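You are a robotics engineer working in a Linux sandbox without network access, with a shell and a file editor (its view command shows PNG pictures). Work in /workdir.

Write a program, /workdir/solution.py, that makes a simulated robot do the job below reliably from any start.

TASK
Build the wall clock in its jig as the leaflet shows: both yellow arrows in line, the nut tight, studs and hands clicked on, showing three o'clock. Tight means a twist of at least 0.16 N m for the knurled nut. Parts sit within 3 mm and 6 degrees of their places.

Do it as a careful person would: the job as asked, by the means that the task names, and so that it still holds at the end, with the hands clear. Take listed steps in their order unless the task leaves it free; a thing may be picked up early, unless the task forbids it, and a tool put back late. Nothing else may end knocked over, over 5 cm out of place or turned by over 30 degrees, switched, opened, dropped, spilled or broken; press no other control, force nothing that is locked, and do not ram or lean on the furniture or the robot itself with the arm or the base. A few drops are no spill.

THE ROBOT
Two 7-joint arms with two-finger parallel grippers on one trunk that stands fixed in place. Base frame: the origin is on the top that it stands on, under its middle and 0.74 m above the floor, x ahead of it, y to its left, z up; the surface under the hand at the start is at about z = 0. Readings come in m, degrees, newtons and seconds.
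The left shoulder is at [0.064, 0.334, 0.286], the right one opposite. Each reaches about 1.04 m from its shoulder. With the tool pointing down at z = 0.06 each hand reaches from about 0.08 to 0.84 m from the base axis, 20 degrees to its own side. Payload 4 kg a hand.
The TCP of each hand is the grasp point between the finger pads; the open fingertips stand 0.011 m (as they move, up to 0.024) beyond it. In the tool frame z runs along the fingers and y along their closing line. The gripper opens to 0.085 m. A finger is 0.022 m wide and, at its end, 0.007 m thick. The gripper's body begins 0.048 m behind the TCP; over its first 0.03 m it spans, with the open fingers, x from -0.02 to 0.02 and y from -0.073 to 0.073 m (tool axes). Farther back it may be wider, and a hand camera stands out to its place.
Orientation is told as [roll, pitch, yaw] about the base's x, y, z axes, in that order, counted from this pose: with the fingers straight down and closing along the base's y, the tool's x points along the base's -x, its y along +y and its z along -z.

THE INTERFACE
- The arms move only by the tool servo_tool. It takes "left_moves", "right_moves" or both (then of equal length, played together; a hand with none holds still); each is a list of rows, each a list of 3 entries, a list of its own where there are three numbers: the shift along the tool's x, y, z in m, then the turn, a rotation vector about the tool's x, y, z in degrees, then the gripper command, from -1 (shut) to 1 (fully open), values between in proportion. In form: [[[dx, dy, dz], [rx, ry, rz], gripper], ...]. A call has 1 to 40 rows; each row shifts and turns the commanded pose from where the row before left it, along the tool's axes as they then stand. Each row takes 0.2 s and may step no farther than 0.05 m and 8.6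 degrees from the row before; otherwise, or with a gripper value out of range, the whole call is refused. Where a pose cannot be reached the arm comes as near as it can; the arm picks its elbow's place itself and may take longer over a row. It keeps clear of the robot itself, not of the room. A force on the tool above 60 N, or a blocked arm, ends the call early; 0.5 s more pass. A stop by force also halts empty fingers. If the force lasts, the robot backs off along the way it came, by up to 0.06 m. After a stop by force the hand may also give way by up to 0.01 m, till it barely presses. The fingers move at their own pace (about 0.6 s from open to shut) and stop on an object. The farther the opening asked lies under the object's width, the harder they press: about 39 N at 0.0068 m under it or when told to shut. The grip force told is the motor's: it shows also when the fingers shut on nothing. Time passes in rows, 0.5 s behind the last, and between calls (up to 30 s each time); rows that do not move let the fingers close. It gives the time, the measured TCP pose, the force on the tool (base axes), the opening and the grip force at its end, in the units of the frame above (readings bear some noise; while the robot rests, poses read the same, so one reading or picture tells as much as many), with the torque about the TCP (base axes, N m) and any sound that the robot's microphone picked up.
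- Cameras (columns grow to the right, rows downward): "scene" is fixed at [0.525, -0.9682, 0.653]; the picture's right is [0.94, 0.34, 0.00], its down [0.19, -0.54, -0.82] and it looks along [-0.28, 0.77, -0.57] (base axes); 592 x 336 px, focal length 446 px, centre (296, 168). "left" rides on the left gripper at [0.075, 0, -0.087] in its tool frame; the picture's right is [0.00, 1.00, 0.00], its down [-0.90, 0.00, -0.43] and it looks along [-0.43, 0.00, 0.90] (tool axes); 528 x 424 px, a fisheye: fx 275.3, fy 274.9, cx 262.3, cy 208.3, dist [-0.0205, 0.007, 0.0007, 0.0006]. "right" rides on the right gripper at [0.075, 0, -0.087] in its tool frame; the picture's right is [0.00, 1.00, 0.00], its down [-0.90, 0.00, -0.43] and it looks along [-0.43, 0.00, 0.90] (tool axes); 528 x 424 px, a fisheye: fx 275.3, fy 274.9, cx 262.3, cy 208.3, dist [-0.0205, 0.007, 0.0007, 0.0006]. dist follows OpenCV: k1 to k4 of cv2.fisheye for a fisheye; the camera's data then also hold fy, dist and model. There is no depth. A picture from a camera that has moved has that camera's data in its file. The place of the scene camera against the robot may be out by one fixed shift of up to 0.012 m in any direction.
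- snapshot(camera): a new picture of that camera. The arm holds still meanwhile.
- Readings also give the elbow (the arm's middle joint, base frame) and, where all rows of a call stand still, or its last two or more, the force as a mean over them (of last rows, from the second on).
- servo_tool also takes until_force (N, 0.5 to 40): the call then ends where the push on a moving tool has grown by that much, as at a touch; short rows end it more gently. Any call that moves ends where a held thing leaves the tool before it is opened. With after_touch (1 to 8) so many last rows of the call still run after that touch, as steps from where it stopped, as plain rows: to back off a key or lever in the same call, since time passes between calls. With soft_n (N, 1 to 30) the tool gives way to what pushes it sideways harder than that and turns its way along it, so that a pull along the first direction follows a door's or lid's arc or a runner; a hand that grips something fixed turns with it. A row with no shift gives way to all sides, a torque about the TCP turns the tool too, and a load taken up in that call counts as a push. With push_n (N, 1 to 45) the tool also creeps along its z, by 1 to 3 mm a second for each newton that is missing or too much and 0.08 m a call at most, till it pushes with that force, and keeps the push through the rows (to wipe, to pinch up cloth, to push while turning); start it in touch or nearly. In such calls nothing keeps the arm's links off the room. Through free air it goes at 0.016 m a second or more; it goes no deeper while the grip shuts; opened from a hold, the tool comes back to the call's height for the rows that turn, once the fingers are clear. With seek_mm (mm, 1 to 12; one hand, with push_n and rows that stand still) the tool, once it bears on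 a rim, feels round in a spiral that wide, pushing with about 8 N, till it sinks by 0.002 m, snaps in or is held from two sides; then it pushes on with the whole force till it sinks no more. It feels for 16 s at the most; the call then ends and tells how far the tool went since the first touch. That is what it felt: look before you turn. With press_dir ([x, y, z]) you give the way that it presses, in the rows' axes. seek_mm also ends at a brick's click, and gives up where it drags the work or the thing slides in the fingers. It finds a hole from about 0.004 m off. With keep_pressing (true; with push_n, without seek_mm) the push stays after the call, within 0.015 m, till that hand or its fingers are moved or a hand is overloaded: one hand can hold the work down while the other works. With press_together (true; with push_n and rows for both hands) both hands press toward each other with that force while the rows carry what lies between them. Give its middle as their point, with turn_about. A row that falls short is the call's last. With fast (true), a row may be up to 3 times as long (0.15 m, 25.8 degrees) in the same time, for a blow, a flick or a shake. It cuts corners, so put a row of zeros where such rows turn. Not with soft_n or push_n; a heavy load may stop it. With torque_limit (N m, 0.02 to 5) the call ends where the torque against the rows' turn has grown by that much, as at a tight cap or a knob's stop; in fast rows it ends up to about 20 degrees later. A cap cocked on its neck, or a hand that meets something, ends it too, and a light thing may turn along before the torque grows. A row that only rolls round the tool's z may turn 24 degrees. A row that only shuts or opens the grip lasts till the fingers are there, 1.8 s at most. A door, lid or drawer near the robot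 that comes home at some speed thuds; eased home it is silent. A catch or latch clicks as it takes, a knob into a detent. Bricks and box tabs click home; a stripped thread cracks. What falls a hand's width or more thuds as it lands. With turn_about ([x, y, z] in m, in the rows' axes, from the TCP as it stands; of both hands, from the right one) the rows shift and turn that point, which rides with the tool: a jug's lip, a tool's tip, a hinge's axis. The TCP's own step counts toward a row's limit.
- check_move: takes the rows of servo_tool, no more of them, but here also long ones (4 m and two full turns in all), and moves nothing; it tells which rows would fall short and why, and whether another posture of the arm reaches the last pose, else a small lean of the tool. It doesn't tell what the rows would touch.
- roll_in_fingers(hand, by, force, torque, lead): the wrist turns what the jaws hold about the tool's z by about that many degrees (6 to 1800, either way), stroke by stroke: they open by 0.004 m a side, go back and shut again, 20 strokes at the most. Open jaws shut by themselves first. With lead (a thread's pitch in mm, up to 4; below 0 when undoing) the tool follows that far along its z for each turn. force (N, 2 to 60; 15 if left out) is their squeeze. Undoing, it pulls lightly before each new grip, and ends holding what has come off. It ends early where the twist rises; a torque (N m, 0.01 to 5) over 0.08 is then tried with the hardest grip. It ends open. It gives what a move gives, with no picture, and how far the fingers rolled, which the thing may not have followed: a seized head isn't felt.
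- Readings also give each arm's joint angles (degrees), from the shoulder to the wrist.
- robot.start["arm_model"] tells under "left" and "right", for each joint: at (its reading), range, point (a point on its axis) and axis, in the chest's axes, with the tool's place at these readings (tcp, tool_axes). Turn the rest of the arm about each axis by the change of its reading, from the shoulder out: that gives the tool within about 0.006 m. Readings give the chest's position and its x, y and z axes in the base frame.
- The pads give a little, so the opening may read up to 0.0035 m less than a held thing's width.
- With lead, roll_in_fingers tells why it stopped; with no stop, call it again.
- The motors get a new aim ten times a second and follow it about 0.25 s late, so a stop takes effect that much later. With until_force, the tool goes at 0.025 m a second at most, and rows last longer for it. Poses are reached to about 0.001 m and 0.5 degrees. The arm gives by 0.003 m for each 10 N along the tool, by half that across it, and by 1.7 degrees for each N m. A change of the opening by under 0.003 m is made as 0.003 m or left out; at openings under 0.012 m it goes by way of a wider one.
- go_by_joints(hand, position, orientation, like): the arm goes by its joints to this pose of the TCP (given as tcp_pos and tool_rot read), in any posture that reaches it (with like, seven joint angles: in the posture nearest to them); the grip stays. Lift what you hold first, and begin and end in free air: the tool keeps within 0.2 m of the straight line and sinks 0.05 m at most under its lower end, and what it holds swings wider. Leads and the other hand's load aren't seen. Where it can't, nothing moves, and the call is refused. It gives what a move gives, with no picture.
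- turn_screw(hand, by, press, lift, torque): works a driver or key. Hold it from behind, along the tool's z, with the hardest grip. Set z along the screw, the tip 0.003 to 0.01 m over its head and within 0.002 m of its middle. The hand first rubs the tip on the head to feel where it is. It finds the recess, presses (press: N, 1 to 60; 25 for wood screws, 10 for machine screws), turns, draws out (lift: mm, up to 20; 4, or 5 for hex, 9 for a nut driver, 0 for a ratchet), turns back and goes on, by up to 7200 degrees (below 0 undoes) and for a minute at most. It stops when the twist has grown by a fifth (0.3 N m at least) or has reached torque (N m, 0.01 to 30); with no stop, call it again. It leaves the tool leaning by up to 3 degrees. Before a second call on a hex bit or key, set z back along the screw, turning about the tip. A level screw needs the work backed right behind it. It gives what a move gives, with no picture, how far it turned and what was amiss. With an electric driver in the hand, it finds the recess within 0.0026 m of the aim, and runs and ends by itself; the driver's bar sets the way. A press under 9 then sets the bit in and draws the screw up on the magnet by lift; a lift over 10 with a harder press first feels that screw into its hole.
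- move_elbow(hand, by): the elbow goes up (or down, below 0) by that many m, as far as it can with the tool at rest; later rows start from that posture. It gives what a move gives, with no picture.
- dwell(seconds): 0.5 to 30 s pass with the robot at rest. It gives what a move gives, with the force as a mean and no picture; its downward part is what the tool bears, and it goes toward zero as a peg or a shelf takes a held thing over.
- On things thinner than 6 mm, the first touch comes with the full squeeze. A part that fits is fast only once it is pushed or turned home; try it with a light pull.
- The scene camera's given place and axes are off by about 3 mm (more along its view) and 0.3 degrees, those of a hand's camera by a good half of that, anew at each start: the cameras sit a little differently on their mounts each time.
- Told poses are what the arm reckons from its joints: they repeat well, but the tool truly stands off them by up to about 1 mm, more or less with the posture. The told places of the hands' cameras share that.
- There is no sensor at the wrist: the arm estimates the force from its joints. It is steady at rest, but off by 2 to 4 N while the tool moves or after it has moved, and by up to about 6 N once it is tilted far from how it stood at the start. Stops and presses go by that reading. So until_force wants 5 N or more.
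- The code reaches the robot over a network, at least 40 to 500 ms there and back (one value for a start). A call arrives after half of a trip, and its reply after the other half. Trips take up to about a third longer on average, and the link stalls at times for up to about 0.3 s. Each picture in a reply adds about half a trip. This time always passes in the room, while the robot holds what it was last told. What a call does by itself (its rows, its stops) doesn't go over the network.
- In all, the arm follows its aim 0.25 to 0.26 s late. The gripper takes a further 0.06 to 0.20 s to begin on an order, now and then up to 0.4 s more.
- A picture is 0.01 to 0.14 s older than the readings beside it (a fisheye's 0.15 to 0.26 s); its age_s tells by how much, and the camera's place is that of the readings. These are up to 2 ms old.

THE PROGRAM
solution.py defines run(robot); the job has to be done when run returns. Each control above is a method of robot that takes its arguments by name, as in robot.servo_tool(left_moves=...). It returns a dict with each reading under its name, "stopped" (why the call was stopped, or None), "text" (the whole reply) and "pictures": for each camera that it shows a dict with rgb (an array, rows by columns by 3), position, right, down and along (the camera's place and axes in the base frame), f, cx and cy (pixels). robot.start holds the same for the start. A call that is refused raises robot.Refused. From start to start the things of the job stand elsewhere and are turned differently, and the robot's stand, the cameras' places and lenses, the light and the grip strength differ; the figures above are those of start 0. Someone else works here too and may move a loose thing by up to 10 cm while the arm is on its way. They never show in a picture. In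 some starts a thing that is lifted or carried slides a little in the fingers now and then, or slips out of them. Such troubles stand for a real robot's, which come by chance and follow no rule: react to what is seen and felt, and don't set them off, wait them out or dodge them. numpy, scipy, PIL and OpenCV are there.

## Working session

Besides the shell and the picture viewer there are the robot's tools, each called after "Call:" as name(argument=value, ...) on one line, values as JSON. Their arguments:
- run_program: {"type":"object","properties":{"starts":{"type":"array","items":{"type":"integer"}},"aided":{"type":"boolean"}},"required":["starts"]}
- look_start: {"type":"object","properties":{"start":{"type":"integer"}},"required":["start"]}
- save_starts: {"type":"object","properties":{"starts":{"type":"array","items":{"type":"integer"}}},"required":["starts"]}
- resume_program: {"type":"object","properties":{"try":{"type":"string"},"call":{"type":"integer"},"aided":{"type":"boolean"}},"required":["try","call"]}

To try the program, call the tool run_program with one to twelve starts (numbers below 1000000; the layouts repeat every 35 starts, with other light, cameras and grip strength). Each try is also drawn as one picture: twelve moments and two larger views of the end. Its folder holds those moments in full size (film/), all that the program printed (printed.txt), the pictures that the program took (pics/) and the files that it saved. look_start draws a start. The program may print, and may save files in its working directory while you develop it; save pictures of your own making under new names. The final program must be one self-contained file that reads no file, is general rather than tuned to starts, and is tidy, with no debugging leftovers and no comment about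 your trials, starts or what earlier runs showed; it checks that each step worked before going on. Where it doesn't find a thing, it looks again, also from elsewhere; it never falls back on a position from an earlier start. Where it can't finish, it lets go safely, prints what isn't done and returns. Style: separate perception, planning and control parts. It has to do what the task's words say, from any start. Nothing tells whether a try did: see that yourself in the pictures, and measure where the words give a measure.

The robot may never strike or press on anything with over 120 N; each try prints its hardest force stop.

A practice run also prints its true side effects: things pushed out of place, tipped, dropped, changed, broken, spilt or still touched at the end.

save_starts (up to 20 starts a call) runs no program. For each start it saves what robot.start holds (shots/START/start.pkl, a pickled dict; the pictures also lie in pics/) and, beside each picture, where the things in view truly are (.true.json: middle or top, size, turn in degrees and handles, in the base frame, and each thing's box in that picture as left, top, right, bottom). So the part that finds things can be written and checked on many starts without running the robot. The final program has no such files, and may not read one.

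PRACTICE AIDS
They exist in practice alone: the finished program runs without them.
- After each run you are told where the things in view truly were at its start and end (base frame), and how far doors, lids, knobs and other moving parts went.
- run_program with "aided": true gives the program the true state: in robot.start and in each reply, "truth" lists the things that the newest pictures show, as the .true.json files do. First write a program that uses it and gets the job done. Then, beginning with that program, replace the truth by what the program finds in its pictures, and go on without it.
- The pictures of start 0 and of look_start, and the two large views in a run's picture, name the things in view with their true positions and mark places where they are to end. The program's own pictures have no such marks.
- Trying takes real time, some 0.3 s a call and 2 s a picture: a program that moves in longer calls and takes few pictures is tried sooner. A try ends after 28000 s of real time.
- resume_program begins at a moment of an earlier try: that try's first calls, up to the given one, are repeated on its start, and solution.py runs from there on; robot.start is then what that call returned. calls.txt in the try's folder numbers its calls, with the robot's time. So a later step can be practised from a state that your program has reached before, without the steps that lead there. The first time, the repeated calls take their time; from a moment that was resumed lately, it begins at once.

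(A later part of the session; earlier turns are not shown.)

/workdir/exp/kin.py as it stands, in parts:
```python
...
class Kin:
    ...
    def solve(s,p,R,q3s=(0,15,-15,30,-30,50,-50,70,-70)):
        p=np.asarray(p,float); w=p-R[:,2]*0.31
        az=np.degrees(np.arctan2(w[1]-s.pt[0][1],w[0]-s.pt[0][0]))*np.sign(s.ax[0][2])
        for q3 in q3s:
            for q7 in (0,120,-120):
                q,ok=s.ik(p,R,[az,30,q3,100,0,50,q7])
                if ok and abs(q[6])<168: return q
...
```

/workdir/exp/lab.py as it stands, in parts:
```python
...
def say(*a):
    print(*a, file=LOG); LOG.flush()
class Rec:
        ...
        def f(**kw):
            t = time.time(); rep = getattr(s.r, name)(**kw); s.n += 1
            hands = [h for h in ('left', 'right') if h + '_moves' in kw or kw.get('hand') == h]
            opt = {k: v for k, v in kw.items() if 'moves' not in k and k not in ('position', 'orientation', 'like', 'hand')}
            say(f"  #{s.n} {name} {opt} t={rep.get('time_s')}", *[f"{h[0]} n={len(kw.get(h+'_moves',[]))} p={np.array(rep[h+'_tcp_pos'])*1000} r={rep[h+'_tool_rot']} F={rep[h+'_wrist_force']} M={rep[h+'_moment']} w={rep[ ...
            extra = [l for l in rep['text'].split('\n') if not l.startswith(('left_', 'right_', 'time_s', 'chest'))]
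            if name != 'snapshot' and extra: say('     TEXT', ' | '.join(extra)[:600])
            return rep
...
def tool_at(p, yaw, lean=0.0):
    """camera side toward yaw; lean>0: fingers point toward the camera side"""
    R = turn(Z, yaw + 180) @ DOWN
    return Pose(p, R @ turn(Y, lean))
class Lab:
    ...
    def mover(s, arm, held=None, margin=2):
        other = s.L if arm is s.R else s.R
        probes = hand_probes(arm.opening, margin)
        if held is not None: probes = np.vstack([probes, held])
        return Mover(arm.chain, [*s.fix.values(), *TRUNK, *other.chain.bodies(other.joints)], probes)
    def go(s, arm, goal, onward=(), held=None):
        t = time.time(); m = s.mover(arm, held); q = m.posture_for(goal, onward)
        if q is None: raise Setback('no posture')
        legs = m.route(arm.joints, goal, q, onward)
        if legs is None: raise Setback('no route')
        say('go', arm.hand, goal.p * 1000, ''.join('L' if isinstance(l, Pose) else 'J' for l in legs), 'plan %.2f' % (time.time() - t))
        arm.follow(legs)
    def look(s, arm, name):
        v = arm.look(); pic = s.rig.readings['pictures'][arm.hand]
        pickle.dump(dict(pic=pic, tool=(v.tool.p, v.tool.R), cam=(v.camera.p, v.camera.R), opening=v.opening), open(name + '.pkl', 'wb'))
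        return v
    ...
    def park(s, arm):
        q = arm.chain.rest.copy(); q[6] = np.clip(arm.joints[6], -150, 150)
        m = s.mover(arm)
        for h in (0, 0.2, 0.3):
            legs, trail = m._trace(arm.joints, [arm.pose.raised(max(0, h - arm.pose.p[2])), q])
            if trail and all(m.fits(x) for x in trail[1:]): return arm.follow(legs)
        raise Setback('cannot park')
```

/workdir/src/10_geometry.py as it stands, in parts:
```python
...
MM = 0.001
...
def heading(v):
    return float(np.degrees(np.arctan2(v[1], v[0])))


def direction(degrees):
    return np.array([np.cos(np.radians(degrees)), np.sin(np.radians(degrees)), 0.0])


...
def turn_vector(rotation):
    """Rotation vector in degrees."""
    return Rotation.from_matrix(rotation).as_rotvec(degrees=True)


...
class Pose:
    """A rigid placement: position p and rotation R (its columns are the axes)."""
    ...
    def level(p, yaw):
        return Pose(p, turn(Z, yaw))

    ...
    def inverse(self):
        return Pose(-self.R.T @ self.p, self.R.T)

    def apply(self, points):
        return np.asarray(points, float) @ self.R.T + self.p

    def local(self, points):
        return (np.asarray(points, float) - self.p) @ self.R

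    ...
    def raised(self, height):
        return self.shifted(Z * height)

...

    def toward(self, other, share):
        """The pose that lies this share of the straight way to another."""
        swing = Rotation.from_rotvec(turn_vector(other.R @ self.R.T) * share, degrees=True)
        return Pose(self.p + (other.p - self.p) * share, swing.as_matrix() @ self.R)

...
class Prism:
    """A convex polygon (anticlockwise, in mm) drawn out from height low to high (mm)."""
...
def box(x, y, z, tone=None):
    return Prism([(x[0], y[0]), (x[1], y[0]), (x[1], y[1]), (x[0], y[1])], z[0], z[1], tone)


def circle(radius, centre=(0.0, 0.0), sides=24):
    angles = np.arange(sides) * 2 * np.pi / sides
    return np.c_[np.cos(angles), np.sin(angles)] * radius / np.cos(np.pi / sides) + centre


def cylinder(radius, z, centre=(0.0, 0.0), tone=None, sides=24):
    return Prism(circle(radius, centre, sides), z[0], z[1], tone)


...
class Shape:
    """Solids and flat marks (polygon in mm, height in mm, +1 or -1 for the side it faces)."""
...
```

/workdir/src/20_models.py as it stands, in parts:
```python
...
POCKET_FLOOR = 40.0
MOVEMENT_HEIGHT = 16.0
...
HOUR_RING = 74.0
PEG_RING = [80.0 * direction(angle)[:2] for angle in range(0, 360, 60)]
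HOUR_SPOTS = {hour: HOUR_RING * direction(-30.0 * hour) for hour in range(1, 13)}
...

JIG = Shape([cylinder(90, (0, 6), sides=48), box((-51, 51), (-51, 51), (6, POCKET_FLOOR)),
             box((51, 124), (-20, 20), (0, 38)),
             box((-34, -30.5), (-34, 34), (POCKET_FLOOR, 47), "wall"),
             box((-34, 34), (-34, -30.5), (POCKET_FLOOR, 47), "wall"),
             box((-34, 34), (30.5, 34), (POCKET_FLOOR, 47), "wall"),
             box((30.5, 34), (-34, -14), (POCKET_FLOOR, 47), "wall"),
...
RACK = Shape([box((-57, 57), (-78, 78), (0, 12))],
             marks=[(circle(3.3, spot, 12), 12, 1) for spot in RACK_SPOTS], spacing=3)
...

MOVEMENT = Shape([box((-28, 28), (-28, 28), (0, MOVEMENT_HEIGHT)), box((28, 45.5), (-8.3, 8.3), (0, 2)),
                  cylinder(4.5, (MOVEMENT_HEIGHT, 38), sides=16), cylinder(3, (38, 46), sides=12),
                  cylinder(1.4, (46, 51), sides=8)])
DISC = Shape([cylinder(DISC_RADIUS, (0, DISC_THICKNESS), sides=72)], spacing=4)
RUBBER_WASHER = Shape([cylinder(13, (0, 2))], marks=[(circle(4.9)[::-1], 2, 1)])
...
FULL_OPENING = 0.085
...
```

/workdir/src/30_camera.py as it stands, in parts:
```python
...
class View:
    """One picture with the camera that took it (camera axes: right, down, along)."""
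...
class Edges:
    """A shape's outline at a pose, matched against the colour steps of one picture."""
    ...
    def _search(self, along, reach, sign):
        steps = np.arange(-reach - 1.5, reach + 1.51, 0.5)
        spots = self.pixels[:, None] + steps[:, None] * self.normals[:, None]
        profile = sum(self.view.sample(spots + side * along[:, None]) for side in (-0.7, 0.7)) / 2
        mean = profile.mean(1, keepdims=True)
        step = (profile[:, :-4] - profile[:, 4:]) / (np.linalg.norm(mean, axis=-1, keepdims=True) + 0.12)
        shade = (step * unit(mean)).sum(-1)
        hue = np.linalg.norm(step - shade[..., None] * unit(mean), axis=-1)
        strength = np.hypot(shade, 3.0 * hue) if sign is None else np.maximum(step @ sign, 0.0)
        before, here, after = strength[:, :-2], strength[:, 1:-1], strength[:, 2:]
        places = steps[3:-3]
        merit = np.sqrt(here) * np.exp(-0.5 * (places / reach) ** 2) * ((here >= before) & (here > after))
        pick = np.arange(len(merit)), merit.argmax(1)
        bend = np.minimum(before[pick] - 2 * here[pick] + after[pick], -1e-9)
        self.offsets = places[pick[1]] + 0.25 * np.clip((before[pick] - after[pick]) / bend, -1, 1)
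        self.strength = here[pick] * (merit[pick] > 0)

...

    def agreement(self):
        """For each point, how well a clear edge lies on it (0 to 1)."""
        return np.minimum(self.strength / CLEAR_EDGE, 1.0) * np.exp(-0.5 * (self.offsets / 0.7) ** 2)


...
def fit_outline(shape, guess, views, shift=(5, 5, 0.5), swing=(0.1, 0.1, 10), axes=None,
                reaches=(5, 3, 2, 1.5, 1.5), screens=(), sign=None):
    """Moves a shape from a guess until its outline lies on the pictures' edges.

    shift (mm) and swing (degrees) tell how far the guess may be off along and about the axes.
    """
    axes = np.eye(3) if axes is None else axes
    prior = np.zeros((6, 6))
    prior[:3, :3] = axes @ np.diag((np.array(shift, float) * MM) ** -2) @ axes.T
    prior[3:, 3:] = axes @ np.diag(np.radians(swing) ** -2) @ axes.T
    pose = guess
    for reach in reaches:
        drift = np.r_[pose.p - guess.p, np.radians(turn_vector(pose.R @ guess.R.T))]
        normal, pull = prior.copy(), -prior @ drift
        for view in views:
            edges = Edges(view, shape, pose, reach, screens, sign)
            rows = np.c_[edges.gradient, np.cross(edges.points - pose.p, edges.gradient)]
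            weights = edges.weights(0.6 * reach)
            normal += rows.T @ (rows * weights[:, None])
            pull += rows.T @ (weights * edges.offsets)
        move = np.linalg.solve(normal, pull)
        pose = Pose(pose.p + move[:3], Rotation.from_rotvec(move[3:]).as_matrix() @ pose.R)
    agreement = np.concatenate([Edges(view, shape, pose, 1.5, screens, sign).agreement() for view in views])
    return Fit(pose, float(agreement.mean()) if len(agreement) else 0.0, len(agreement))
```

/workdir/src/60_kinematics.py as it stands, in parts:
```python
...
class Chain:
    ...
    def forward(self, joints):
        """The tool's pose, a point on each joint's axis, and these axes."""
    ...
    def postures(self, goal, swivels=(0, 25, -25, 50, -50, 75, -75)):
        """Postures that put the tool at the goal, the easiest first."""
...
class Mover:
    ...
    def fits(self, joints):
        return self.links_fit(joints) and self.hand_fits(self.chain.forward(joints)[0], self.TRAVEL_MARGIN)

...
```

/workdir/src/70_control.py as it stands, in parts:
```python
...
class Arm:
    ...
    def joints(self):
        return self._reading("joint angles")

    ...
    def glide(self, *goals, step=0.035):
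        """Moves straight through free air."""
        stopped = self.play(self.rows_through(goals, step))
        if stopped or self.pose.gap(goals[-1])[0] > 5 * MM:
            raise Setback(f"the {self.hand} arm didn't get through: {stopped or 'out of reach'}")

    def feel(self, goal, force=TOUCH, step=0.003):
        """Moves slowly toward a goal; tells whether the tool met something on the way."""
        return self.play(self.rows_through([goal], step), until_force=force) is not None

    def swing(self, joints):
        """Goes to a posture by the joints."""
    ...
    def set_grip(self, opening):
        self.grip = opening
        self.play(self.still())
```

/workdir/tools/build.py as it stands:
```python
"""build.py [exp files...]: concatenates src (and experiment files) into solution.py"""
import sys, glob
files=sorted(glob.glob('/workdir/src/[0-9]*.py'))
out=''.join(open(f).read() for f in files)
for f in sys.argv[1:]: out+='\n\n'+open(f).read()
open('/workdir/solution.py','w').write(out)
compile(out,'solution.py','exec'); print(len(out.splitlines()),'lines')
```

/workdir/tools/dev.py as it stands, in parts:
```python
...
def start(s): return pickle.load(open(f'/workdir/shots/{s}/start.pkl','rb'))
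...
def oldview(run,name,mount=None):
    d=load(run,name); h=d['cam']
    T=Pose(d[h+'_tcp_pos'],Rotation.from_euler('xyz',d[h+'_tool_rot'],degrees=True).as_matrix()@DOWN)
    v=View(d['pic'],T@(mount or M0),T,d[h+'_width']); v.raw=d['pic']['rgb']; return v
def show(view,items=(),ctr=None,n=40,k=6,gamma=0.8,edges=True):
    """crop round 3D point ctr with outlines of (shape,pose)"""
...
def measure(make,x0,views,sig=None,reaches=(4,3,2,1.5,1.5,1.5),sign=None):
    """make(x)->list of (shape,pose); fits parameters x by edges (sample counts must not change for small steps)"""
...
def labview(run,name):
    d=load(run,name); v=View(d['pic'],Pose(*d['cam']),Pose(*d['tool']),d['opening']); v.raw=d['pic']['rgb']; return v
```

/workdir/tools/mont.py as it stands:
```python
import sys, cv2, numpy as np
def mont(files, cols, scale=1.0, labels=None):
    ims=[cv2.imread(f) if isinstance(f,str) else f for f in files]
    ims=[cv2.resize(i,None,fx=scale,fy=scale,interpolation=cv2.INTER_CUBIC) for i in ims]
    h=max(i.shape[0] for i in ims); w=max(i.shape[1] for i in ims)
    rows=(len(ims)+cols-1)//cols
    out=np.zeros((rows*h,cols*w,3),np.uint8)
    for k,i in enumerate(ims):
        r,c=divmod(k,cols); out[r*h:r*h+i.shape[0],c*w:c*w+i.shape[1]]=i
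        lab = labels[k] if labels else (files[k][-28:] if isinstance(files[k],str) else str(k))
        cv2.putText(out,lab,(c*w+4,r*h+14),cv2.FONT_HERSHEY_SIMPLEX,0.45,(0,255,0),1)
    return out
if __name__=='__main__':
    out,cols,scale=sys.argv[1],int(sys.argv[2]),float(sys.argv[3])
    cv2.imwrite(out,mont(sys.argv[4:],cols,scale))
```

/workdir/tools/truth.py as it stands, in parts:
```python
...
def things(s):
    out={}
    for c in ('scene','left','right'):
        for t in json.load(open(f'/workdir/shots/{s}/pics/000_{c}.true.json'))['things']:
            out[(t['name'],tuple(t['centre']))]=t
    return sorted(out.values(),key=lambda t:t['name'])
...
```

View /workdir/v/a.png

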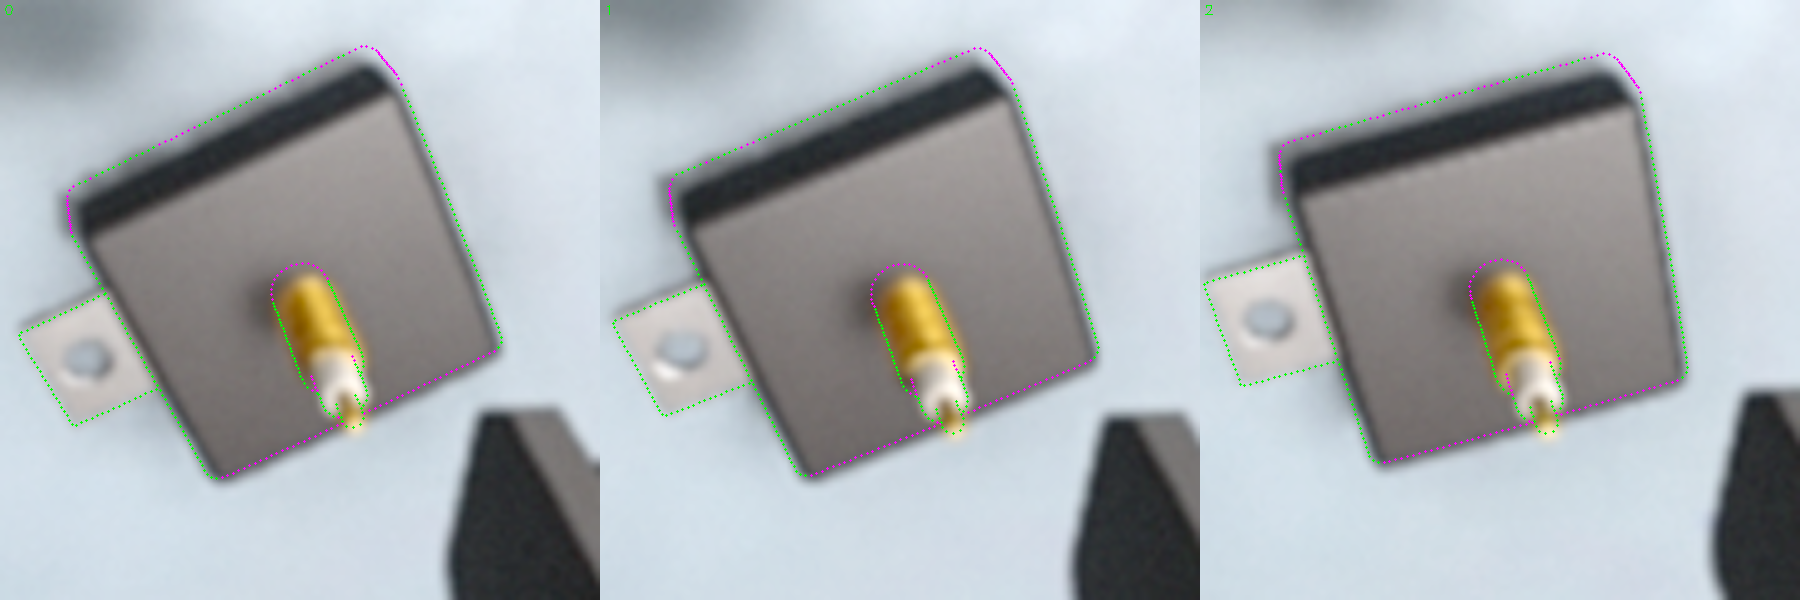

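```bash
cd /workdir; cat > /tmp/a.py <<'E'
exec(open('/workdir/tools/dev.py').read())
views=[oldview('005_start0',n) for n in ['mov140','mov185','mov215']]
names='x y yaw hx hw hz r1 z1 r2 z2 z3 w lo hi'.split()
x0=[56.4,-165.4,73,45.5,10,5.1,4.5,38.2,3,46.1,51,28,6.1,15.2]
def rounded(h,c): return [(h,-h+c),(h,h-c),(h-c,h),(-h+c,h),(-h,h-c),(-h,-h+c),(-h+c,-h),(h-c,-h)]
def make(x):
    g=type('o',(),dict(zip(names,x)))
    return [(Shape([Prism(rounded(g.w,1.5),g.lo,g.hi,'b'),box((28,g.hx),(-g.hw,g.hw),(g.hz-1.2,g.hz)),cylinder(g.r1,(16,g.z1),sides=16),cylinder(g.r2,(38,g.z2),sides=12),cylinder(1.4,(46,g.z3),sides=8)],spacing=1.03),Pose.level([g.x*MM,g.y*MM,0],g.yaw))]
x=measure(make,x0,views,reaches=(3,2,1.5,1.5,1.5)); print({n:round(float(a),2) for n,a in zip(names,x)})
it=make(x); ims=[show(v,it,it[0][1].p+Z*0.02,n=60,k=5,gamma=0.6) for v in views]
for n,p in [('mov',Pose.level([.0564,-.1654,0],72))]:
    v=labview('009_start0',n); ims.append(show(v,[],p.p+Z*0.02,n=60,k=5,gamma=0.6))
for s in (0,4):
    d=start(s); v=View(d['pictures']['scene']); v.raw=d['pictures']['scene']['rgb']
    import truth; t=[t for t in truth.things(s) if 'movement' in t['name']][0]
    ims.append(show(v,[],t['centre'],n=30,k=10,gamma=0.6))
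cv2.imwrite('v/a.png',mont(ims,3))
E
python3 /tmp/a.py
```

```text
{'x': 55.68, 'y': -164.61, 'yaw': 72.3, 'hx': 46.11, 'hw': 10.32, 'hz': 4.6, 'r1': 4.73, 'z1': 36.16, 'r2': 3.46, 'z2': 44.29, 'z3': 50.57, 'w': 27.68, 'lo': 2.53, 'hi': 15.2}
```

View /workdir/v/a.png

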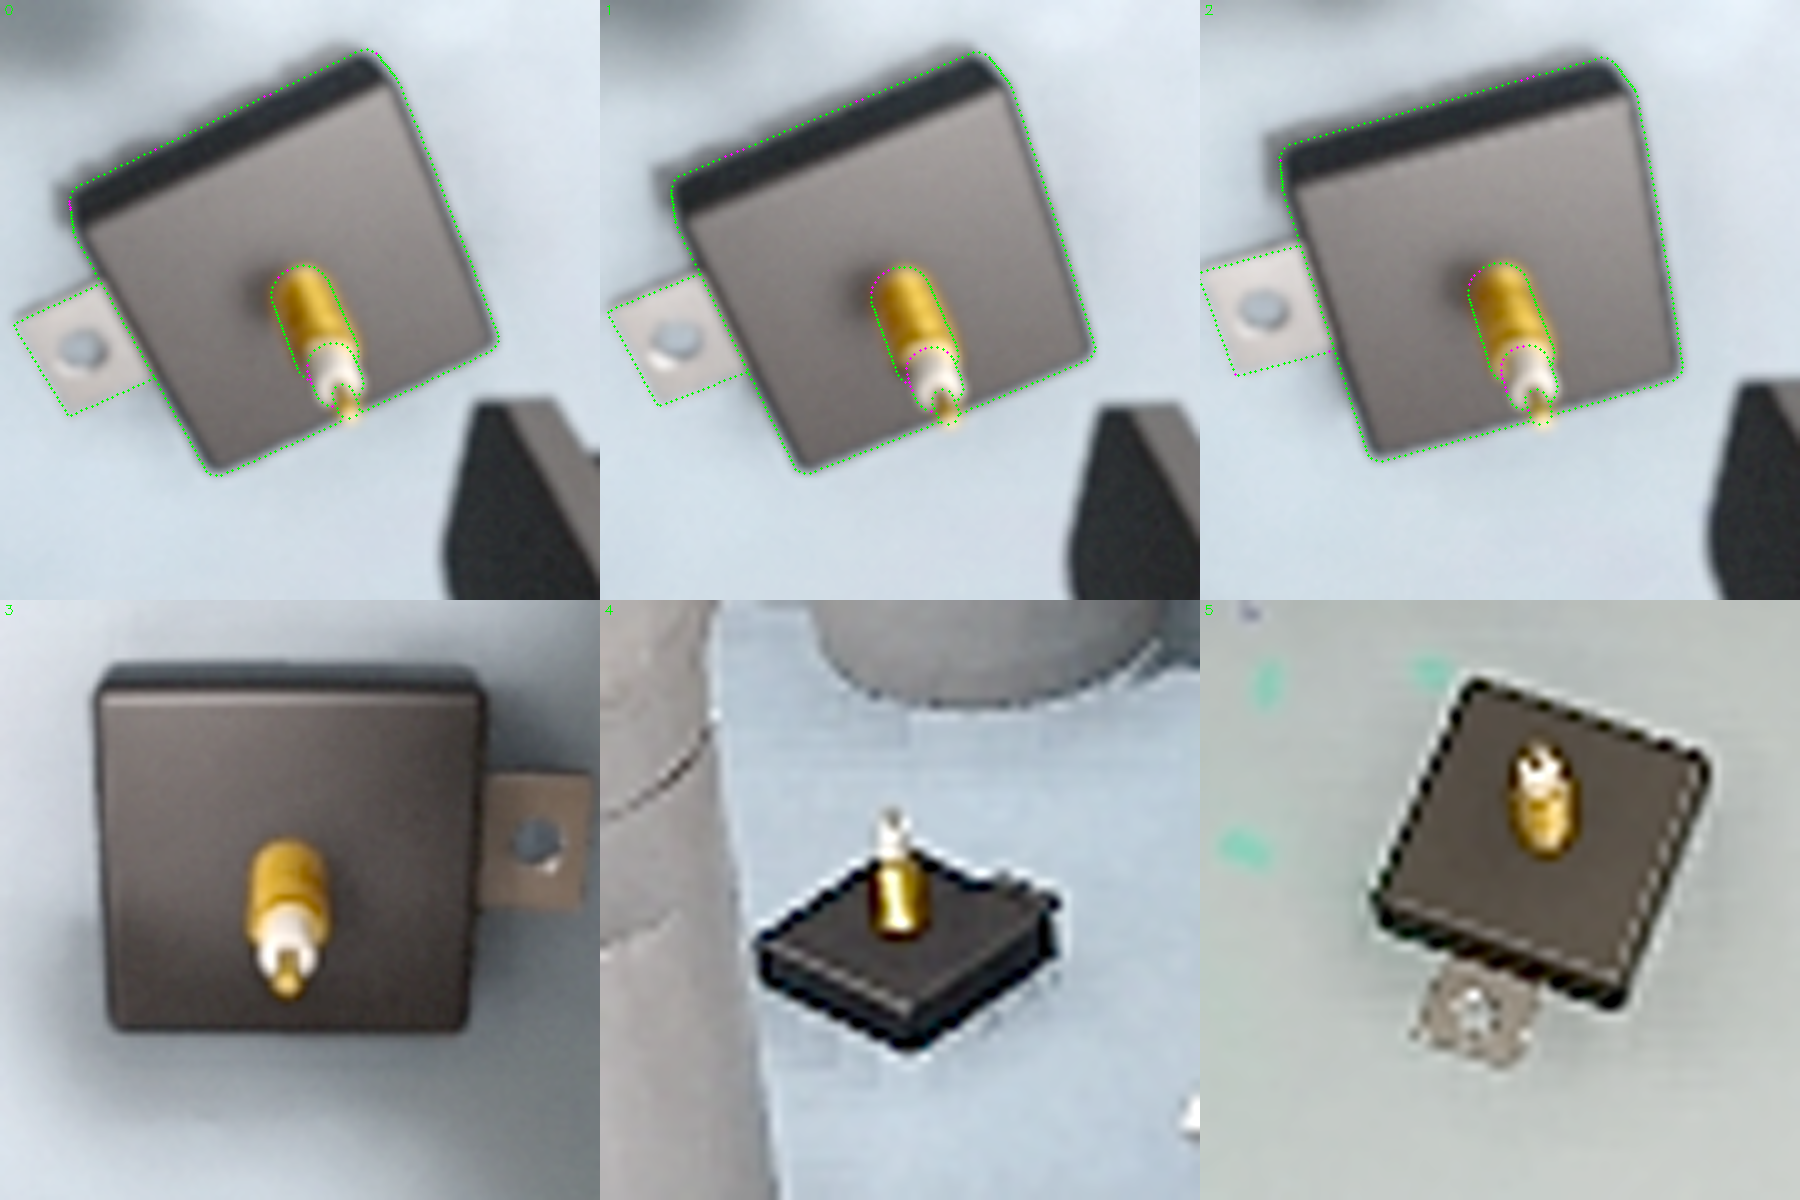

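```bash
cd /workdir; python3 - <<'E'
p='src/20_models.py'; s=open(p).read()
a=s.index('JIG = Shape('); b=s.index('TRAY = ')
s=s[:a]+'''JIG = Shape([cylinder(90.2, (0, 5.5), sides=48), box((-51.5, 51.5), (-51.5, 51.5), (6, POCKET_FLOOR)),
             box((51, 124.1), (-20, 20), (0, 38.3)),
             *[box(x, y, (POCKET_FLOOR, 47.3)) for x, y in [
                 ((-34.1, -30.7), (-31, 31)), ((-31, 31), (-34.1, -30.7)), ((-31, 31), (30.7, 34.1)),
                 ((30.7, 34.1), (-31, -13.7)), ((30.7, 34.1), (13.7, 31))]],
             box((-11, 11), (89, 111.5), (0, 3)), box((-11, 11), (-111.5, -89), (0, 3)),
             *[cylinder(5.8, (6, 52), spot, sides=16) for spot in PEG_RING]],
            marks=[([(99.3, -14.1), (121.7, 0), (99.3, 14.1)], 38.9, 1),
                   ([(96, -18), (124, -18), (124, 18), (96, 18)], 38.7, 1)], spacing=3)
'''+s[b:]
s=s.replace("PEG_RING = [80.0","PEG_RING = [80.3")
a=s.index('MOVEMENT = Shape('); b=s.index('DISC = Shape')
s=s[:a]+'''MOVEMENT = Shape([Prism([(27.8, -26.3), (27.8, 26.3), (26.3, 27.8), (-26.3, 27.8), (-27.8, 26.3), (-27.8, -26.3),
                         (-26.3, -27.8), (26.3, -27.8)], 1.2, 15.2), box((28, 46), (-10, 10), (3, 4.5)),
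                  cylinder(4.6, (MOVEMENT_HEIGHT, 37), sides=16), cylinder(3.2, (37, 45.5), sides=12),
                  cylinder(1.4, (45.5, 51), sides=8)])
'''+s[b:]
open(p,'w').write(s)
p='src/30_camera.py'; s=open(p).read()
s=s.replace('''        merit = np.sqrt(here) * np.exp(-0.5 * (places / reach) ** 2) * ((here >= before) & (here > after))
''','''        level = np.linalg.norm(profile[:, 1:-5] + profile[:, 5:-1], axis=-1) / 2 + 0.12
        merit = here / level * np.exp(-(places / reach) ** 2) * ((here >= before) & (here > after))
''')
s=s.replace('''    def agreement(self):''','''    def rows(self, centre):
        """How the offsets change with a shift of the shape and a turn about the centre."""
        return np.c_[self.gradient, np.cross(self.points - centre, self.gradient)]

    def agreement(self):''')
s=s.replace('''            rows = np.c_[edges.gradient, np.cross(edges.points - pose.p, edges.gradient)]
            weights = edges.weights(0.6 * reach)
''','''            rows, weights = edges.rows(pose.p), edges.weights(0.6 * reach)
''')
s+='''

def fit_mount(views, shape, pose):
    """The camera's true place on the hand, from pictures of a fixture at several turns of the wrist."""
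    mount = views[0].tool.inverse() @ views[0].camera
    spread = np.r_[[2 * MM] * 3, np.radians([0.2] * 3), 0.02, 0.02, 0.01 * MM, 1e-5, 1e-5, 0.1]
    drift = np.zeros(12)
    for reach in (6, 4, 3, 2, 1.5, 1.5, 1.5):
        normal = np.diag(spread ** -2)
        pull = -normal @ drift
        for view in views:
            edges = Edges(view, shape, pose, reach)
            rows = np.c_[-edges.rows(view.camera.p) @ np.kron(np.eye(2), view.tool.R), edges.rows(pose.p)]
            weights = edges.weights(0.6 * reach) * 0.3
            normal += rows.T @ (rows * weights[:, None])
            pull += rows.T @ (weights * edges.offsets)
        move = np.linalg.solve(normal, pull)
        drift += move
        mount, pose = mount.nudged(move[:6]), pose.nudged(move[6:])
        for view in views:
            view.camera = view.tool @ mount
    return mount, pose
'''
s=s.replace('''        move = np.linalg.solve(normal, pull)
        pose = Pose(pose.p + move[:3], Rotation.from_rotvec(move[3:]).as_matrix() @ pose.R)
''','''        pose = pose.nudged(np.linalg.solve(normal, pull))
''')
open(p,'w').write(s)
p='src/10_geometry.py'; s=open(p).read()
s=s.replace('''    def toward(self''','''    def nudged(self, move):
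        """Shifted by the first three numbers (m) and turned by the last three (radians)."""
        return Pose(self.p + move[:3], Rotation.from_rotvec(move[3:]).as_matrix() @ self.R)

    def toward(self''')
open(p,'w').write(s)
E
cat > exp/a2.py <<'E'
def run(robot):
    b = Lab(robot, -1); L, R = b.L, b.R
    try:
        for A, B in ((R, L), (L, R)):
            b.park(B)
            g = tool_at(b.jig.p + Z * 0.13, heading(b.jig.p - A.chain.shoulder)); q = next(A.chain.postures(g))
            for i, q7 in enumerate(np.array([-135, -45, 45, 135]) * np.sign(-A.joints[6])):
                q[6] = q7; T = A.chain.forward(q)[0]
                if i == 0: b.go(A, T)
                A.swing(q); b.look(A, f'{A.hand}_jig{i}')
            spot = b.fix['rack'][1].p if A is R else b.fix['ped'][1].p + Z * 0.05
            g = tool_at(spot + Z * 0.1, heading(spot - A.chain.shoulder)); q = next(A.chain.postures(g))
            for i, q7 in enumerate(np.array([-135, -45, 45, 135]) * np.sign(-A.joints[6])):
                q[6] = q7; T = A.chain.forward(q)[0]
                if not b.mover(A).fits(q): continue
                b.go(A, T); b.look(A, f'{A.hand}_holes{i}')
            A.set_grip(0.02)
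            for name, p in (('floor', b.jig.p + Z * 0.04), ('t1', [0.15, -0.08, 0]), ('t2', [0.6, -0.33, 0] if A is R else [0.25, 0.22, 0])):
                p = np.array(p) + Z * 0.0236
                try: b.go(A, tool_at(p + Z * 0.03, heading(p - A.chain.shoulder) + 90))
                except Setback: continue
                A.glide(A.pose.raised(-0.024)); A.feel(A.pose.raised(-0.014), step=0.002)
                say('TOUCH', A.hand, name, (A.pose.p[2] - p[2]) * 1000); A.glide(A.pose.raised(0.03))
            A.set_grip(FULL_OPENING)
    except Setback as e:
        say('SETBACK', e)
E
python3 tools/build.py exp/lab.py exp/a2.py;python3 tools/fake.py; grep -v '^  ' /tmp/dry/log.txt; tail -2 /tmp/dry/log.txt | cut -c1-80
```

```text
976 lines
go right [ 324.56 -128.1   130.  ] LLL plan 0.02
go right [ 510.4  -206.87  100.  ] LLL plan 0.02
go right [ 510.42 -206.78  100.  ] LLL plan 0.02
go right [ 510.51 -206.8   100.  ] LJL plan 0.04
go right [ 510.49 -206.89  100.  ] LLL plan 0.02
go right [ 324.5 -128.    93.6] LJL plan 0.06
TOUCH right floor -7.998803937637869
go right [ 600.  -330.    53.6] LLL plan 0.03
TOUCH right t2 -7.999407643617552
go left [ 324.55 -128.07  130.  ] LLL plan 0.03
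go left [213.96  65.88 150.  ] LLL plan 0.01
go left [213.95  65.94 150.  ] LLL plan 0.01
go left [214.01  65.96 150.  ] LLL plan 0.01
go left [214.03  65.89 150.  ] LJL plan 0.04
go left [ 324.5 -128.    93.6] LJL plan 0.05
TOUCH left floor -7.999386245471821
go left [150.  -80.   53.6] LLL plan 0.03
TOUCH left t1 -8.000487581659655
  #56 servo_tool {} t=116.7 l n=1 p=[149.99 -80.01  45.6 ] r=[0.0, 0.0, -167.6] 
     TEXT 
```

Call:
run_program(starts=[0,1,4,5], aided=true)

```text
start 0: the program ran to its end; ended at 139 s after 56 calls; force stops 0; side effects: none; picture: runs/010_start0/film.png
truly, at the start (base frame, m): clock movement middle [0.059, -0.157, 0.026], turned -17.0 degrees; rubber washer middle [0.356, -0.302, 0.019], turned -45.0 degrees; poured disc middle [0.214, 0.066, 0.057], turned -20.0 degrees; steel washer middle [0.392, -0.339, 0.019], turned -45.0 degrees; knurled nut middle [0.467, -0.342, 0.012], turned 41.0 degrees; hour hand middle [0.408, -0.296, 0.022], turned -51.0 degrees; minute hand middle [0.471, -0.287, 0.018], turned -135.0 degrees; gold hour stud middle [0.26, -0.408, 0.008], turned -149.0 degrees; white hour stud middle [0.216, -0.215, 0.006], turned -86.0 degrees; white hour stud middle [0.629, -0.381, 0.006], turned 169.0 degrees; gold hour stud middle [0.204, -0.339, 0.008], turned 172.0 degrees; white hour stud middle [0.434, -0.006, 0.006], turned 36.0 degrees; white hour stud middle [0.321, -0.37, 0.006], turned -72.0 degrees; gold hour stud middle [0.687, -0.23, 0.008], turned -142.0 degrees; white hour stud middle [0.691, -0.112, 0.006], turned 11.0 degrees; white hour stud middle [0.574, -0.308, 0.006], turned -75.0 degrees
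truly, at the end (base frame, m): clock movement middle [0.059, -0.157, 0.026], turned -17.0 degrees; rubber washer middle [0.356, -0.302, 0.019], turned -45.0 degrees; poured disc middle [0.214, 0.066, 0.057], turned -20.0 degrees; steel washer middle [0.392, -0.339, 0.019], turned -45.0 degrees; knurled nut middle [0.467, -0.342, 0.012], turned 41.0 degrees; hour hand middle [0.408, -0.296, 0.022], turned -51.0 degrees; minute hand middle [0.471, -0.287, 0.018], turned -135.0 degrees; gold hour stud middle [0.26, -0.408, 0.008], turned -149.0 degrees; white hour stud middle [0.216, -0.215, 0.006], turned -86.0 degrees; white hour stud middle [0.629, -0.381, 0.006], turned 169.0 degrees; gold hour stud middle [0.204, -0.339, 0.008], turned 172.0 degrees; white hour stud middle [0.434, -0.006, 0.006], turned 36.0 degrees; white hour stud middle [0.321, -0.37, 0.006], turned -72.0 degrees; gold hour stud middle [0.687, -0.23, 0.008], turned -142.0 degrees; white hour stud middle [0.691, -0.112, 0.006], turned 11.0 degrees; white hour stud middle [0.574, -0.308, 0.006], turned -75.0 degrees

start 1: the program ran to its end; ended at 152 s after 53 calls; force stops 0; side effects: pc movement is still touched; picture: runs/010_start1/film.png
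truly, at the start (base frame, m): clock movement middle [0.103, -0.088, 0.026], turned 122.0 degrees; rubber washer middle [0.356, -0.302, 0.019], turned -45.0 degrees; poured disc middle [0.214, 0.066, 0.057], turned -20.0 degrees; steel washer middle [0.392, -0.339, 0.019], turned -45.0 degrees; knurled nut middle [0.449, -0.366, 0.012], turned 39.0 degrees; hour hand middle [0.409, -0.293, 0.022], turned -45.0 degrees; minute hand middle [0.43, -0.272, 0.019], turned -136.0 degrees; gold hour stud middle [0.573, -0.337, 0.008], turned -54.0 degrees; white hour stud middle [0.465, -0.502, 0.006], turned -140.0 degrees; white hour stud middle [0.439, -0.069, 0.006], turned -3.0 degrees; gold hour stud middle [0.588, -0.376, 0.008], turned -129.0 degrees; white hour stud middle [0.323, -0.365, 0.006], turned 33.0 degrees; white hour stud middle [0.265, -0.417, 0.006], turned -58.0 degrees; gold hour stud middle [0.274, -0.244, 0.008], turned 27.0 degrees; white hour stud middle [0.402, -0.21, 0.008], turned 11.0 degrees; white hour stud middle [0.352, 0.012, 0.006], turned -167.0 degrees
truly, at the end (base frame, m): clock movement middle [0.103, -0.091, 0.025], turned 122.0 degrees; rubber washer middle [0.356, -0.302, 0.019], turned -45.0 degrees; poured disc middle [0.214, 0.066, 0.057], turned -20.0 degrees; steel washer middle [0.392, -0.339, 0.019], turned -45.0 degrees; knurled nut middle [0.449, -0.366, 0.012], turned 39.0 degrees; hour hand middle [0.409, -0.293, 0.022], turned -45.0 degrees; minute hand middle [0.43, -0.272, 0.019], turned -136.0 degrees; gold hour stud middle [0.566, -0.34, 0.007], turned -56.0 degrees; white hour stud middle [0.465, -0.502, 0.006], turned -140.0 degrees; white hour stud middle [0.439, -0.069, 0.006], turned -3.0 degrees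; gold hour stud middle [0.588, -0.376, 0.008], turned -129.0 degrees; white hour stud middle [0.323, -0.365, 0.006], turned 33.0 degrees; white hour stud middle [0.265, -0.417, 0.006], turned -58.0 degrees; gold hour stud middle [0.274, -0.244, 0.008], turned 27.0 degrees; white hour stud middle [0.352, 0.012, 0.006], turned -167.0 degrees; gold hour stud middle [0.154, -0.137, 0.008], turned 75.0 degrees

start 4: the program ran to its end; ended at 132 s after 53 calls; force stops 0; side effects: pc movement is still touched; picture: runs/010_start4/film.png
truly, at the start (base frame, m): clock movement middle [0.141, -0.123, 0.026], turned 61.0 degrees; rubber washer middle [0.356, -0.302, 0.019], turned -45.0 degrees; poured disc middle [0.214, 0.066, 0.057], turned -20.0 degrees; steel washer middle [0.392, -0.339, 0.019], turned -45.0 degrees; knurled nut middle [0.429, -0.376, 0.022], turned 45.0 degrees; hour hand middle [0.409, -0.293, 0.022], turned -45.0 degrees; minute hand middle [0.458, -0.292, 0.022], turned -126.0 degrees; gold hour stud middle [0.255, -0.249, 0.008], turned -152.0 degrees; white hour stud middle [0.538, -0.397, 0.006], turned 33.0 degrees; white hour stud middle [0.441, -0.085, 0.006], turned 40.0 degrees; gold hour stud middle [0.659, -0.25, 0.008], turned -29.0 degrees; white hour stud middle [0.353, 0.045, 0.006], turned -29.0 degrees; white hour stud middle [0.369, 0.012, 0.006], turned -50.0 degrees; gold hour stud middle [0.631, -0.352, 0.008], turned -172.0 degrees; white hour stud middle [0.579, -0.301, 0.006], turned -164.0 degrees; white hour stud middle [0.223, -0.2, 0.006], turned 53.0 degrees
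truly, at the end (base frame, m): clock movement middle [0.141, -0.123, 0.025], turned 61.0 degrees; rubber washer middle [0.356, -0.302, 0.019], turned -45.0 degrees; poured disc middle [0.214, 0.066, 0.057], turned -20.0 degrees; steel washer middle [0.392, -0.339, 0.019], turned -45.0 degrees; knurled nut middle [0.429, -0.376, 0.022], turned 45.0 degrees; hour hand middle [0.409, -0.293, 0.022], turned -45.0 degrees; minute hand middle [0.458, -0.292, 0.022], turned -126.0 degrees; gold hour stud middle [0.255, -0.249, 0.008], turned -152.0 degrees; white hour stud middle [0.441, -0.085, 0.006], turned 40.0 degrees; gold hour stud middle [0.659, -0.25, 0.008], turned -29.0 degrees; white hour stud middle [0.353, 0.045, 0.006], turned -29.0 degrees; white hour stud middle [0.369, 0.012, 0.006], turned -50.0 degrees; gold hour stud middle [0.631, -0.352, 0.008], turned -172.0 degrees; white hour stud middle [0.223, -0.2, 0.006], turned 53.0 degrees; gold hour stud middle [0.313, -0.345, 0.008], turned 95.0 degrees; white hour stud middle [0.334, -0.491, 0.006], turned 71.0 degrees

start 5: the program ran to its end; ended at 135 s after 56 calls; force stops 0; side effects: none; picture: runs/010_start5/film.png
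truly, at the start (base frame, m): clock movement middle [0.147, -0.151, 0.026], turned 71.0 degrees; rubber washer middle [0.356, -0.302, 0.019], turned -45.0 degrees; poured disc middle [0.214, 0.066, 0.057], turned -20.0 degrees; steel washer middle [0.38, -0.347, 0.014], turned -45.0 degrees; knurled nut middle [0.428, -0.376, 0.022], turned 48.0 degrees; hour hand middle [0.409, -0.293, 0.022], turned -45.0 degrees; minute hand middle [0.45, -0.286, 0.026], turned -130.0 degrees; gold hour stud middle [0.307, 0.012, 0.008], turned 150.0 degrees; white hour stud middle [0.459, -0.073, 0.006], turned -134.0 degrees; gold hour stud middle [0.36, -0.002, 0.008], turned 172.0 degrees; white hour stud middle [0.324, -0.243, 0.006], turned 161.0 degrees; white hour stud middle [0.168, -0.251, 0.006], turned 179.0 degrees; gold hour stud middle [0.329, -0.356, 0.008], turned -152.0 degrees; white hour stud middle [0.351, -0.226, 0.006], turned 13.0 degrees; white hour stud middle [0.514, -0.365, 0.006], turned 148.0 degrees; gold hour stud middle [0.289, -0.264, 0.008], turned 170.0 degrees
truly, at the end (base frame, m): clock movement middle [0.147, -0.151, 0.026], turned 71.0 degrees; rubber washer middle [0.356, -0.302, 0.019], turned -45.0 degrees; poured disc middle [0.214, 0.066, 0.057], turned -20.0 degrees; steel washer middle [0.38, -0.347, 0.014], turned -45.0 degrees; knurled nut middle [0.428, -0.376, 0.022], turned 48.0 degrees; hour hand middle [0.409, -0.293, 0.022], turned -45.0 degrees; minute hand middle [0.45, -0.286, 0.026], turned -130.0 degrees; gold hour stud middle [0.307, 0.012, 0.008], turned 150.0 degrees; white hour stud middle [0.459, -0.073, 0.006], turned -134.0 degrees; gold hour stud middle [0.36, -0.002, 0.008], turned 172.0 degrees;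 white hour stud middle [0.324, -0.243, 0.006], turned 161.0 degrees; white hour stud middle [0.168, -0.251, 0.006], turned 179.0 degrees; gold hour stud middle [0.329, -0.356, 0.008], turned -152.0 degrees; white hour stud middle [0.514, -0.365, 0.006], turned 148.0 degrees; gold hour stud middle [0.289, -0.264, 0.008], turned 170.0 degrees; white hour stud middle [0.329, 0.102, 0.006], turned 56.0 degrees
```

```bash
cd /workdir; grep -h -E 'TOUCH|SETB' runs/010_start*/log.txt | cut -c1-26 | paste - - - - ; cat > /tmp/a.py <<'E'
exec(open('/workdir/tools/dev.py').read())
np.set_printoptions(precision=2)
import os
HOLES=Shape([cylinder(90,(0,14),sides=72)],marks=[(circle(3.3,s[:2],16),14,1) for s in HOUR_SPOTS.values()],spacing=1.3)
J=Pose.level([0.3245,-0.128,0],45)
for s in (0,1,4,5):
    for h in ('right','left'):
        run=f'010_start{s}'
        out=[]
        for name,shape,pose in (('jig',JIG,J),('holes',RACK if h=='right' else HOLES,J@Pose([0.0758,-0.1872,0]) if h=='right' else Pose.level([.214,.066,.05],70))):
            vs=[labview(run,f'{h}_{name}{i}') for i in range(4) if os.path.exists(f'/workdir/runs/{run}/{h}_{name}{i}.pkl')]
            m0=vs[0].tool.inverse()@vs[0].camera; t=time.time()
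            m,p=fit_mount(vs,shape,pose)
            tip=m0.apply(m.local(np.array([0,0,0.024])))-[0,0,0.024]
            sc=[fit_outline(shape,p,[v],shift=(1,1,.01),swing=(.01,.01,1),reaches=(1.5,1.5)) for v in vs]
            print(s,h,name,'dp',(m.p-m0.p)*1000,'dr',turn_vector(m.R@m0.R.T),'tip',tip*1000,'pose',p.p*1000,'%.2f'%p.yaw,'score %.2f'%np.mean([f.score for f in sc]),'scatter %.2f'%(1000*np.std([f.pose.p for f in sc],0).max()))
E
python3 /tmp/a.py
```

```text
TOUCH right floor -0.10000	TOUCH right t2 -0.59999999	TOUCH left floor 0.5999999	TOUCH left t1 0.4000000000
TOUCH right floor 1.000000	TOUCH right t2 1.000000000	TOUCH left floor 0.5999999	SETBACK the left arm didn'
TOUCH right floor 0.500000	TOUCH right t2 0.800000000	TOUCH left floor 0.3999999	SETBACK the left arm didn'
TOUCH right floor 0.399999	TOUCH right t2 0.500000000	TOUCH left floor 0.3999999	TOUCH left t1 0.5000000000
0 right jig dp [-1.15 -0.78 -0.92] dr [-0.12 -0.28  0.01] tip [1.71 0.56 1.29] pose [ 324.38 -128.84   -0.  ] 44.68 score 0.71 scatter 0.05
0 right holes dp [-1.66 -0.29 -0.21] dr [ 0.04 -0.2   0.01] tip [2.05 0.38 0.46] pose [ 511.09 -207.16   -0.  ] 44.79 score 0.93 scatter 0.19
0 left jig dp [-1.37  1.3  -3.86] dr [-0.22 -0.16 -0.02] tip [ 1.68 -1.75  4.06] pose [ 323.92 -128.58   -0.  ] 45.10 score 0.78 scatter 0.05
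0 left holes dp [-1.18  1.27 -2.98] dr [-0.23 -0.25 -0.01] tip [ 1.67 -1.74  3.29] pose [214.5   65.78  50.  ] 70.22 score 0.81 scatter 0.05
1 right jig dp [-0.41 -1.79 -0.58] dr [-0.2  -0.    0.03] tip [0.41 1.43 0.59] pose [ 324.13 -128.74   -0.  ] 45.06 score 0.77 scatter 0.09
1 right holes dp [-0.38 -1.23  0.13] dr [-0.08 -0.02  0.01] tip [ 0.43  1.08 -0.1 ] pose [ 510.95 -206.83    0.  ] 45.05 score 0.93 scatter 0.07
1 left jig dp [-1.24  0.08 -0.94] dr [-0.14 -0.05 -0.  ] tip [ 1.33 -0.35  1.  ] pose [ 323.65 -128.84   -0.  ] 44.91 score 0.79 scatter 0.05
1 left holes dp [-1.05 -0.19  0.06] dr [-0.2  -0.15 -0.01] tip [ 1.34 -0.2   0.14] pose [214.22  65.62  50.  ] 70.05 score 0.82 scatter 0.17
4 right jig dp [ 0.64  0.26 -1.9 ] dr [-0.17 -0.14 -0.  ] tip [-0.35 -0.6   2.08] pose [ 323.79 -128.68   -0.  ] 44.84 score 0.76 scatter 0.07
4 right holes dp [ 0.25  0.67 -1.1 ] dr [-0.07 -0.11 -0.01] tip [-0.03 -0.82  1.24] pose [ 510.44 -206.76   -0.  ] 44.89 score 0.94 scatter 0.05
4 left jig dp [-1.86  0.89  0.17] dr [-0.08  0.07 -0.01] tip [ 1.73 -1.05 -0.26] pose [ 324.01 -128.76    0.  ] 44.88 score 0.78 scatter 0.05
4 left holes dp [-1.39  0.39  1.13] dr [-0.19 -0.09 -0.01] tip [ 1.56 -0.75 -1.02] pose [214.2   65.91  50.  ] 70.29 score 0.81 scatter 0.08
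5 right jig dp [-1.15  0.67  0.68] dr [-0.1  -0.15 -0.02] tip [ 1.43 -0.88 -0.49] pose [ 324.17 -128.49    0.  ] 45.00 score 0.70 scatter 0.09
5 right holes dp [-1.28  1.02  1.32] dr [-0.01 -0.13 -0.01] tip [ 1.53 -1.05 -1.15] pose [ 510.83 -206.38    0.  ] 44.94 score 0.91 scatter 0.26
5 left jig dp [-1.74  1.57 -3.28] dr [-0.09 -0.22 -0.02] tip [ 2.17 -1.77  3.55] pose [ 323.72 -128.72   -0.  ] 45.03 score 0.78 scatter 0.09
5 left holes dp [-1.7   1.05 -2.35] dr [-0.15 -0.33 -0.02] tip [ 2.35 -1.38  2.77] pose [214.35  65.8   50.  ] 70.26 score 0.83 scatter 0.27
```

```bash
cd /workdir; cat > /tmp/a.py <<'E'
exec(open('/workdir/tools/dev.py').read())
np.set_printoptions(precision=2)
import os
HOLES=Shape([cylinder(90,(0,14),sides=72)],marks=[(circle(3.3,s[:2],16),14,1) for s in HOUR_SPOTS.values()],spacing=1.3)
J=Pose.level([0.3245,-0.128,0],45)
names='x y yaw baseR baseZ blk wi wo wz gap pegR pegr pegZ ax aw az t0 t1 tw p0 p1 pw tabw tabl tabz'.split()
x0=[324.2,-128.75,45,90,6,51.6,30.6,34.2,47,13.6,80,5.9,52,124.2,20.1,38.2,99.4,121.8,14,96.2,123.6,18,11.1,111.2,3]
def make(x):
    d=dict(zip(names,x)); g=type('o',(),d)
    S=Shape([cylinder(g.baseR,(0,g.baseZ),sides=48), box((-g.blk,g.blk),(-g.blk,g.blk),(6,40)), box((51,g.ax),(-g.aw,g.aw),(0,g.az)),
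      box((-g.wo,-g.wi),(-g.wi,g.wi),(40,g.wz)),box((-g.wi,g.wi),(-g.wo,-g.wi),(40,g.wz)),box((-g.wi,g.wi),(g.wi,g.wo),(40,g.wz)),
      box((g.wi,g.wo),(-g.wi,-g.gap),(40,g.wz)),box((g.wi,g.wo),(g.gap,g.wi),(40,g.wz)),
      box((-g.tabw,g.tabw),(89,g.tabl),(0,g.tabz)),box((-g.tabw,g.tabw),(-g.tabl,-89),(0,g.tabz)),
      *[cylinder(g.pegr,(6,g.pegZ),g.pegR*direction(a)[:2],sides=16) for a in range(0,360,60)]],
      marks=[([(g.t0,-g.tw),(g.t1,0),(g.t0,g.tw)],g.az+0.6,1),([(g.p0,-g.pw),(g.p1,-g.pw),(g.p1,g.pw),(g.p0,g.pw)],g.az+0.4,1)],spacing=2.6)
    return [(S,Pose.level([g.x*MM,g.y*MM,0],g.yaw))]
res=[]
for s in (0,1,4,5):
    for h in ('right','left'):
        run=f'010_start{s}'; shape,pose=(RACK,J@Pose([0.0758,-0.1872,0])) if h=='right' else (HOLES,Pose.level([.214,.066,.05],70))
        for sg in (0.5,-0.5):
            vs=[labview(run,f'{h}_holes{i}') for i in range(4) if os.path.exists(f'/workdir/runs/{run}/{h}_holes{i}.pkl')]
            for v in vs: v.centre+=sg
            m0=vs[0].tool.inverse()@vs[0].camera; m,p=fit_mount(vs,shape,pose); print(sg,turn_vector(m.R@m0.R.T),end=' ')
        print()
        vs=[labview(run,f'{h}_jig{i}') for i in range(4)]
        for v in vs: v.centre+=sg; v.camera=v.tool@m
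        res.append(measure(make,x0,vs,sig=[2]*25,reaches=(2,1.5,1.5)))
print(' '.join(f'{n}={a:.2f}±{b:.2f}' for n,a,b in zip(names,np.mean(res,0),np.std(res,0))))
E
python3 /tmp/a.py
```

```text
0.5 [ 0.   -0.25  0.  ] -0.5 [ 0.08 -0.15  0.01] 
0.5 [-0.24 -0.32 -0.02] -0.5 [-0.2  -0.18 -0.01] 
0.5 [-0.13 -0.07  0.01] -0.5 [-0.04  0.03  0.01] 
0.5 [-0.23 -0.21 -0.02] -0.5 [-0.16 -0.1  -0.01] 
0.5 [-0.11 -0.17 -0.01] -0.5 [-0.03 -0.06 -0.  ] 
0.5 [-0.23 -0.15 -0.01] -0.5 [-0.13 -0.03 -0.  ] 
0.5 [-0.05 -0.17 -0.01] -0.5 [ 0.03 -0.08 -0.  ] 
0.5 [-0.19 -0.42 -0.03] -0.5 [-0.11 -0.27 -0.02] 
x=323.99±0.21 y=-128.69±0.10 yaw=44.98±0.13 baseR=89.97±0.12 baseZ=5.05±0.27 blk=51.48±0.06 wi=30.94±0.09 wo=34.00±0.39 wz=47.14±0.79 gap=13.92±0.07 pegR=80.12±0.10 pegr=5.72±0.05 pegZ=51.88±0.18 ax=123.89±0.27 aw=19.57±0.07 az=38.71±0.17 t0=98.89±0.13 t1=120.78±0.19 tw=13.77±0.18 p0=95.29±0.12 p1=123.24±0.17 pw=18.06±0.11 tabw=11.08±0.17 tabl=110.91±0.34 tabz=3.26±0.51
```

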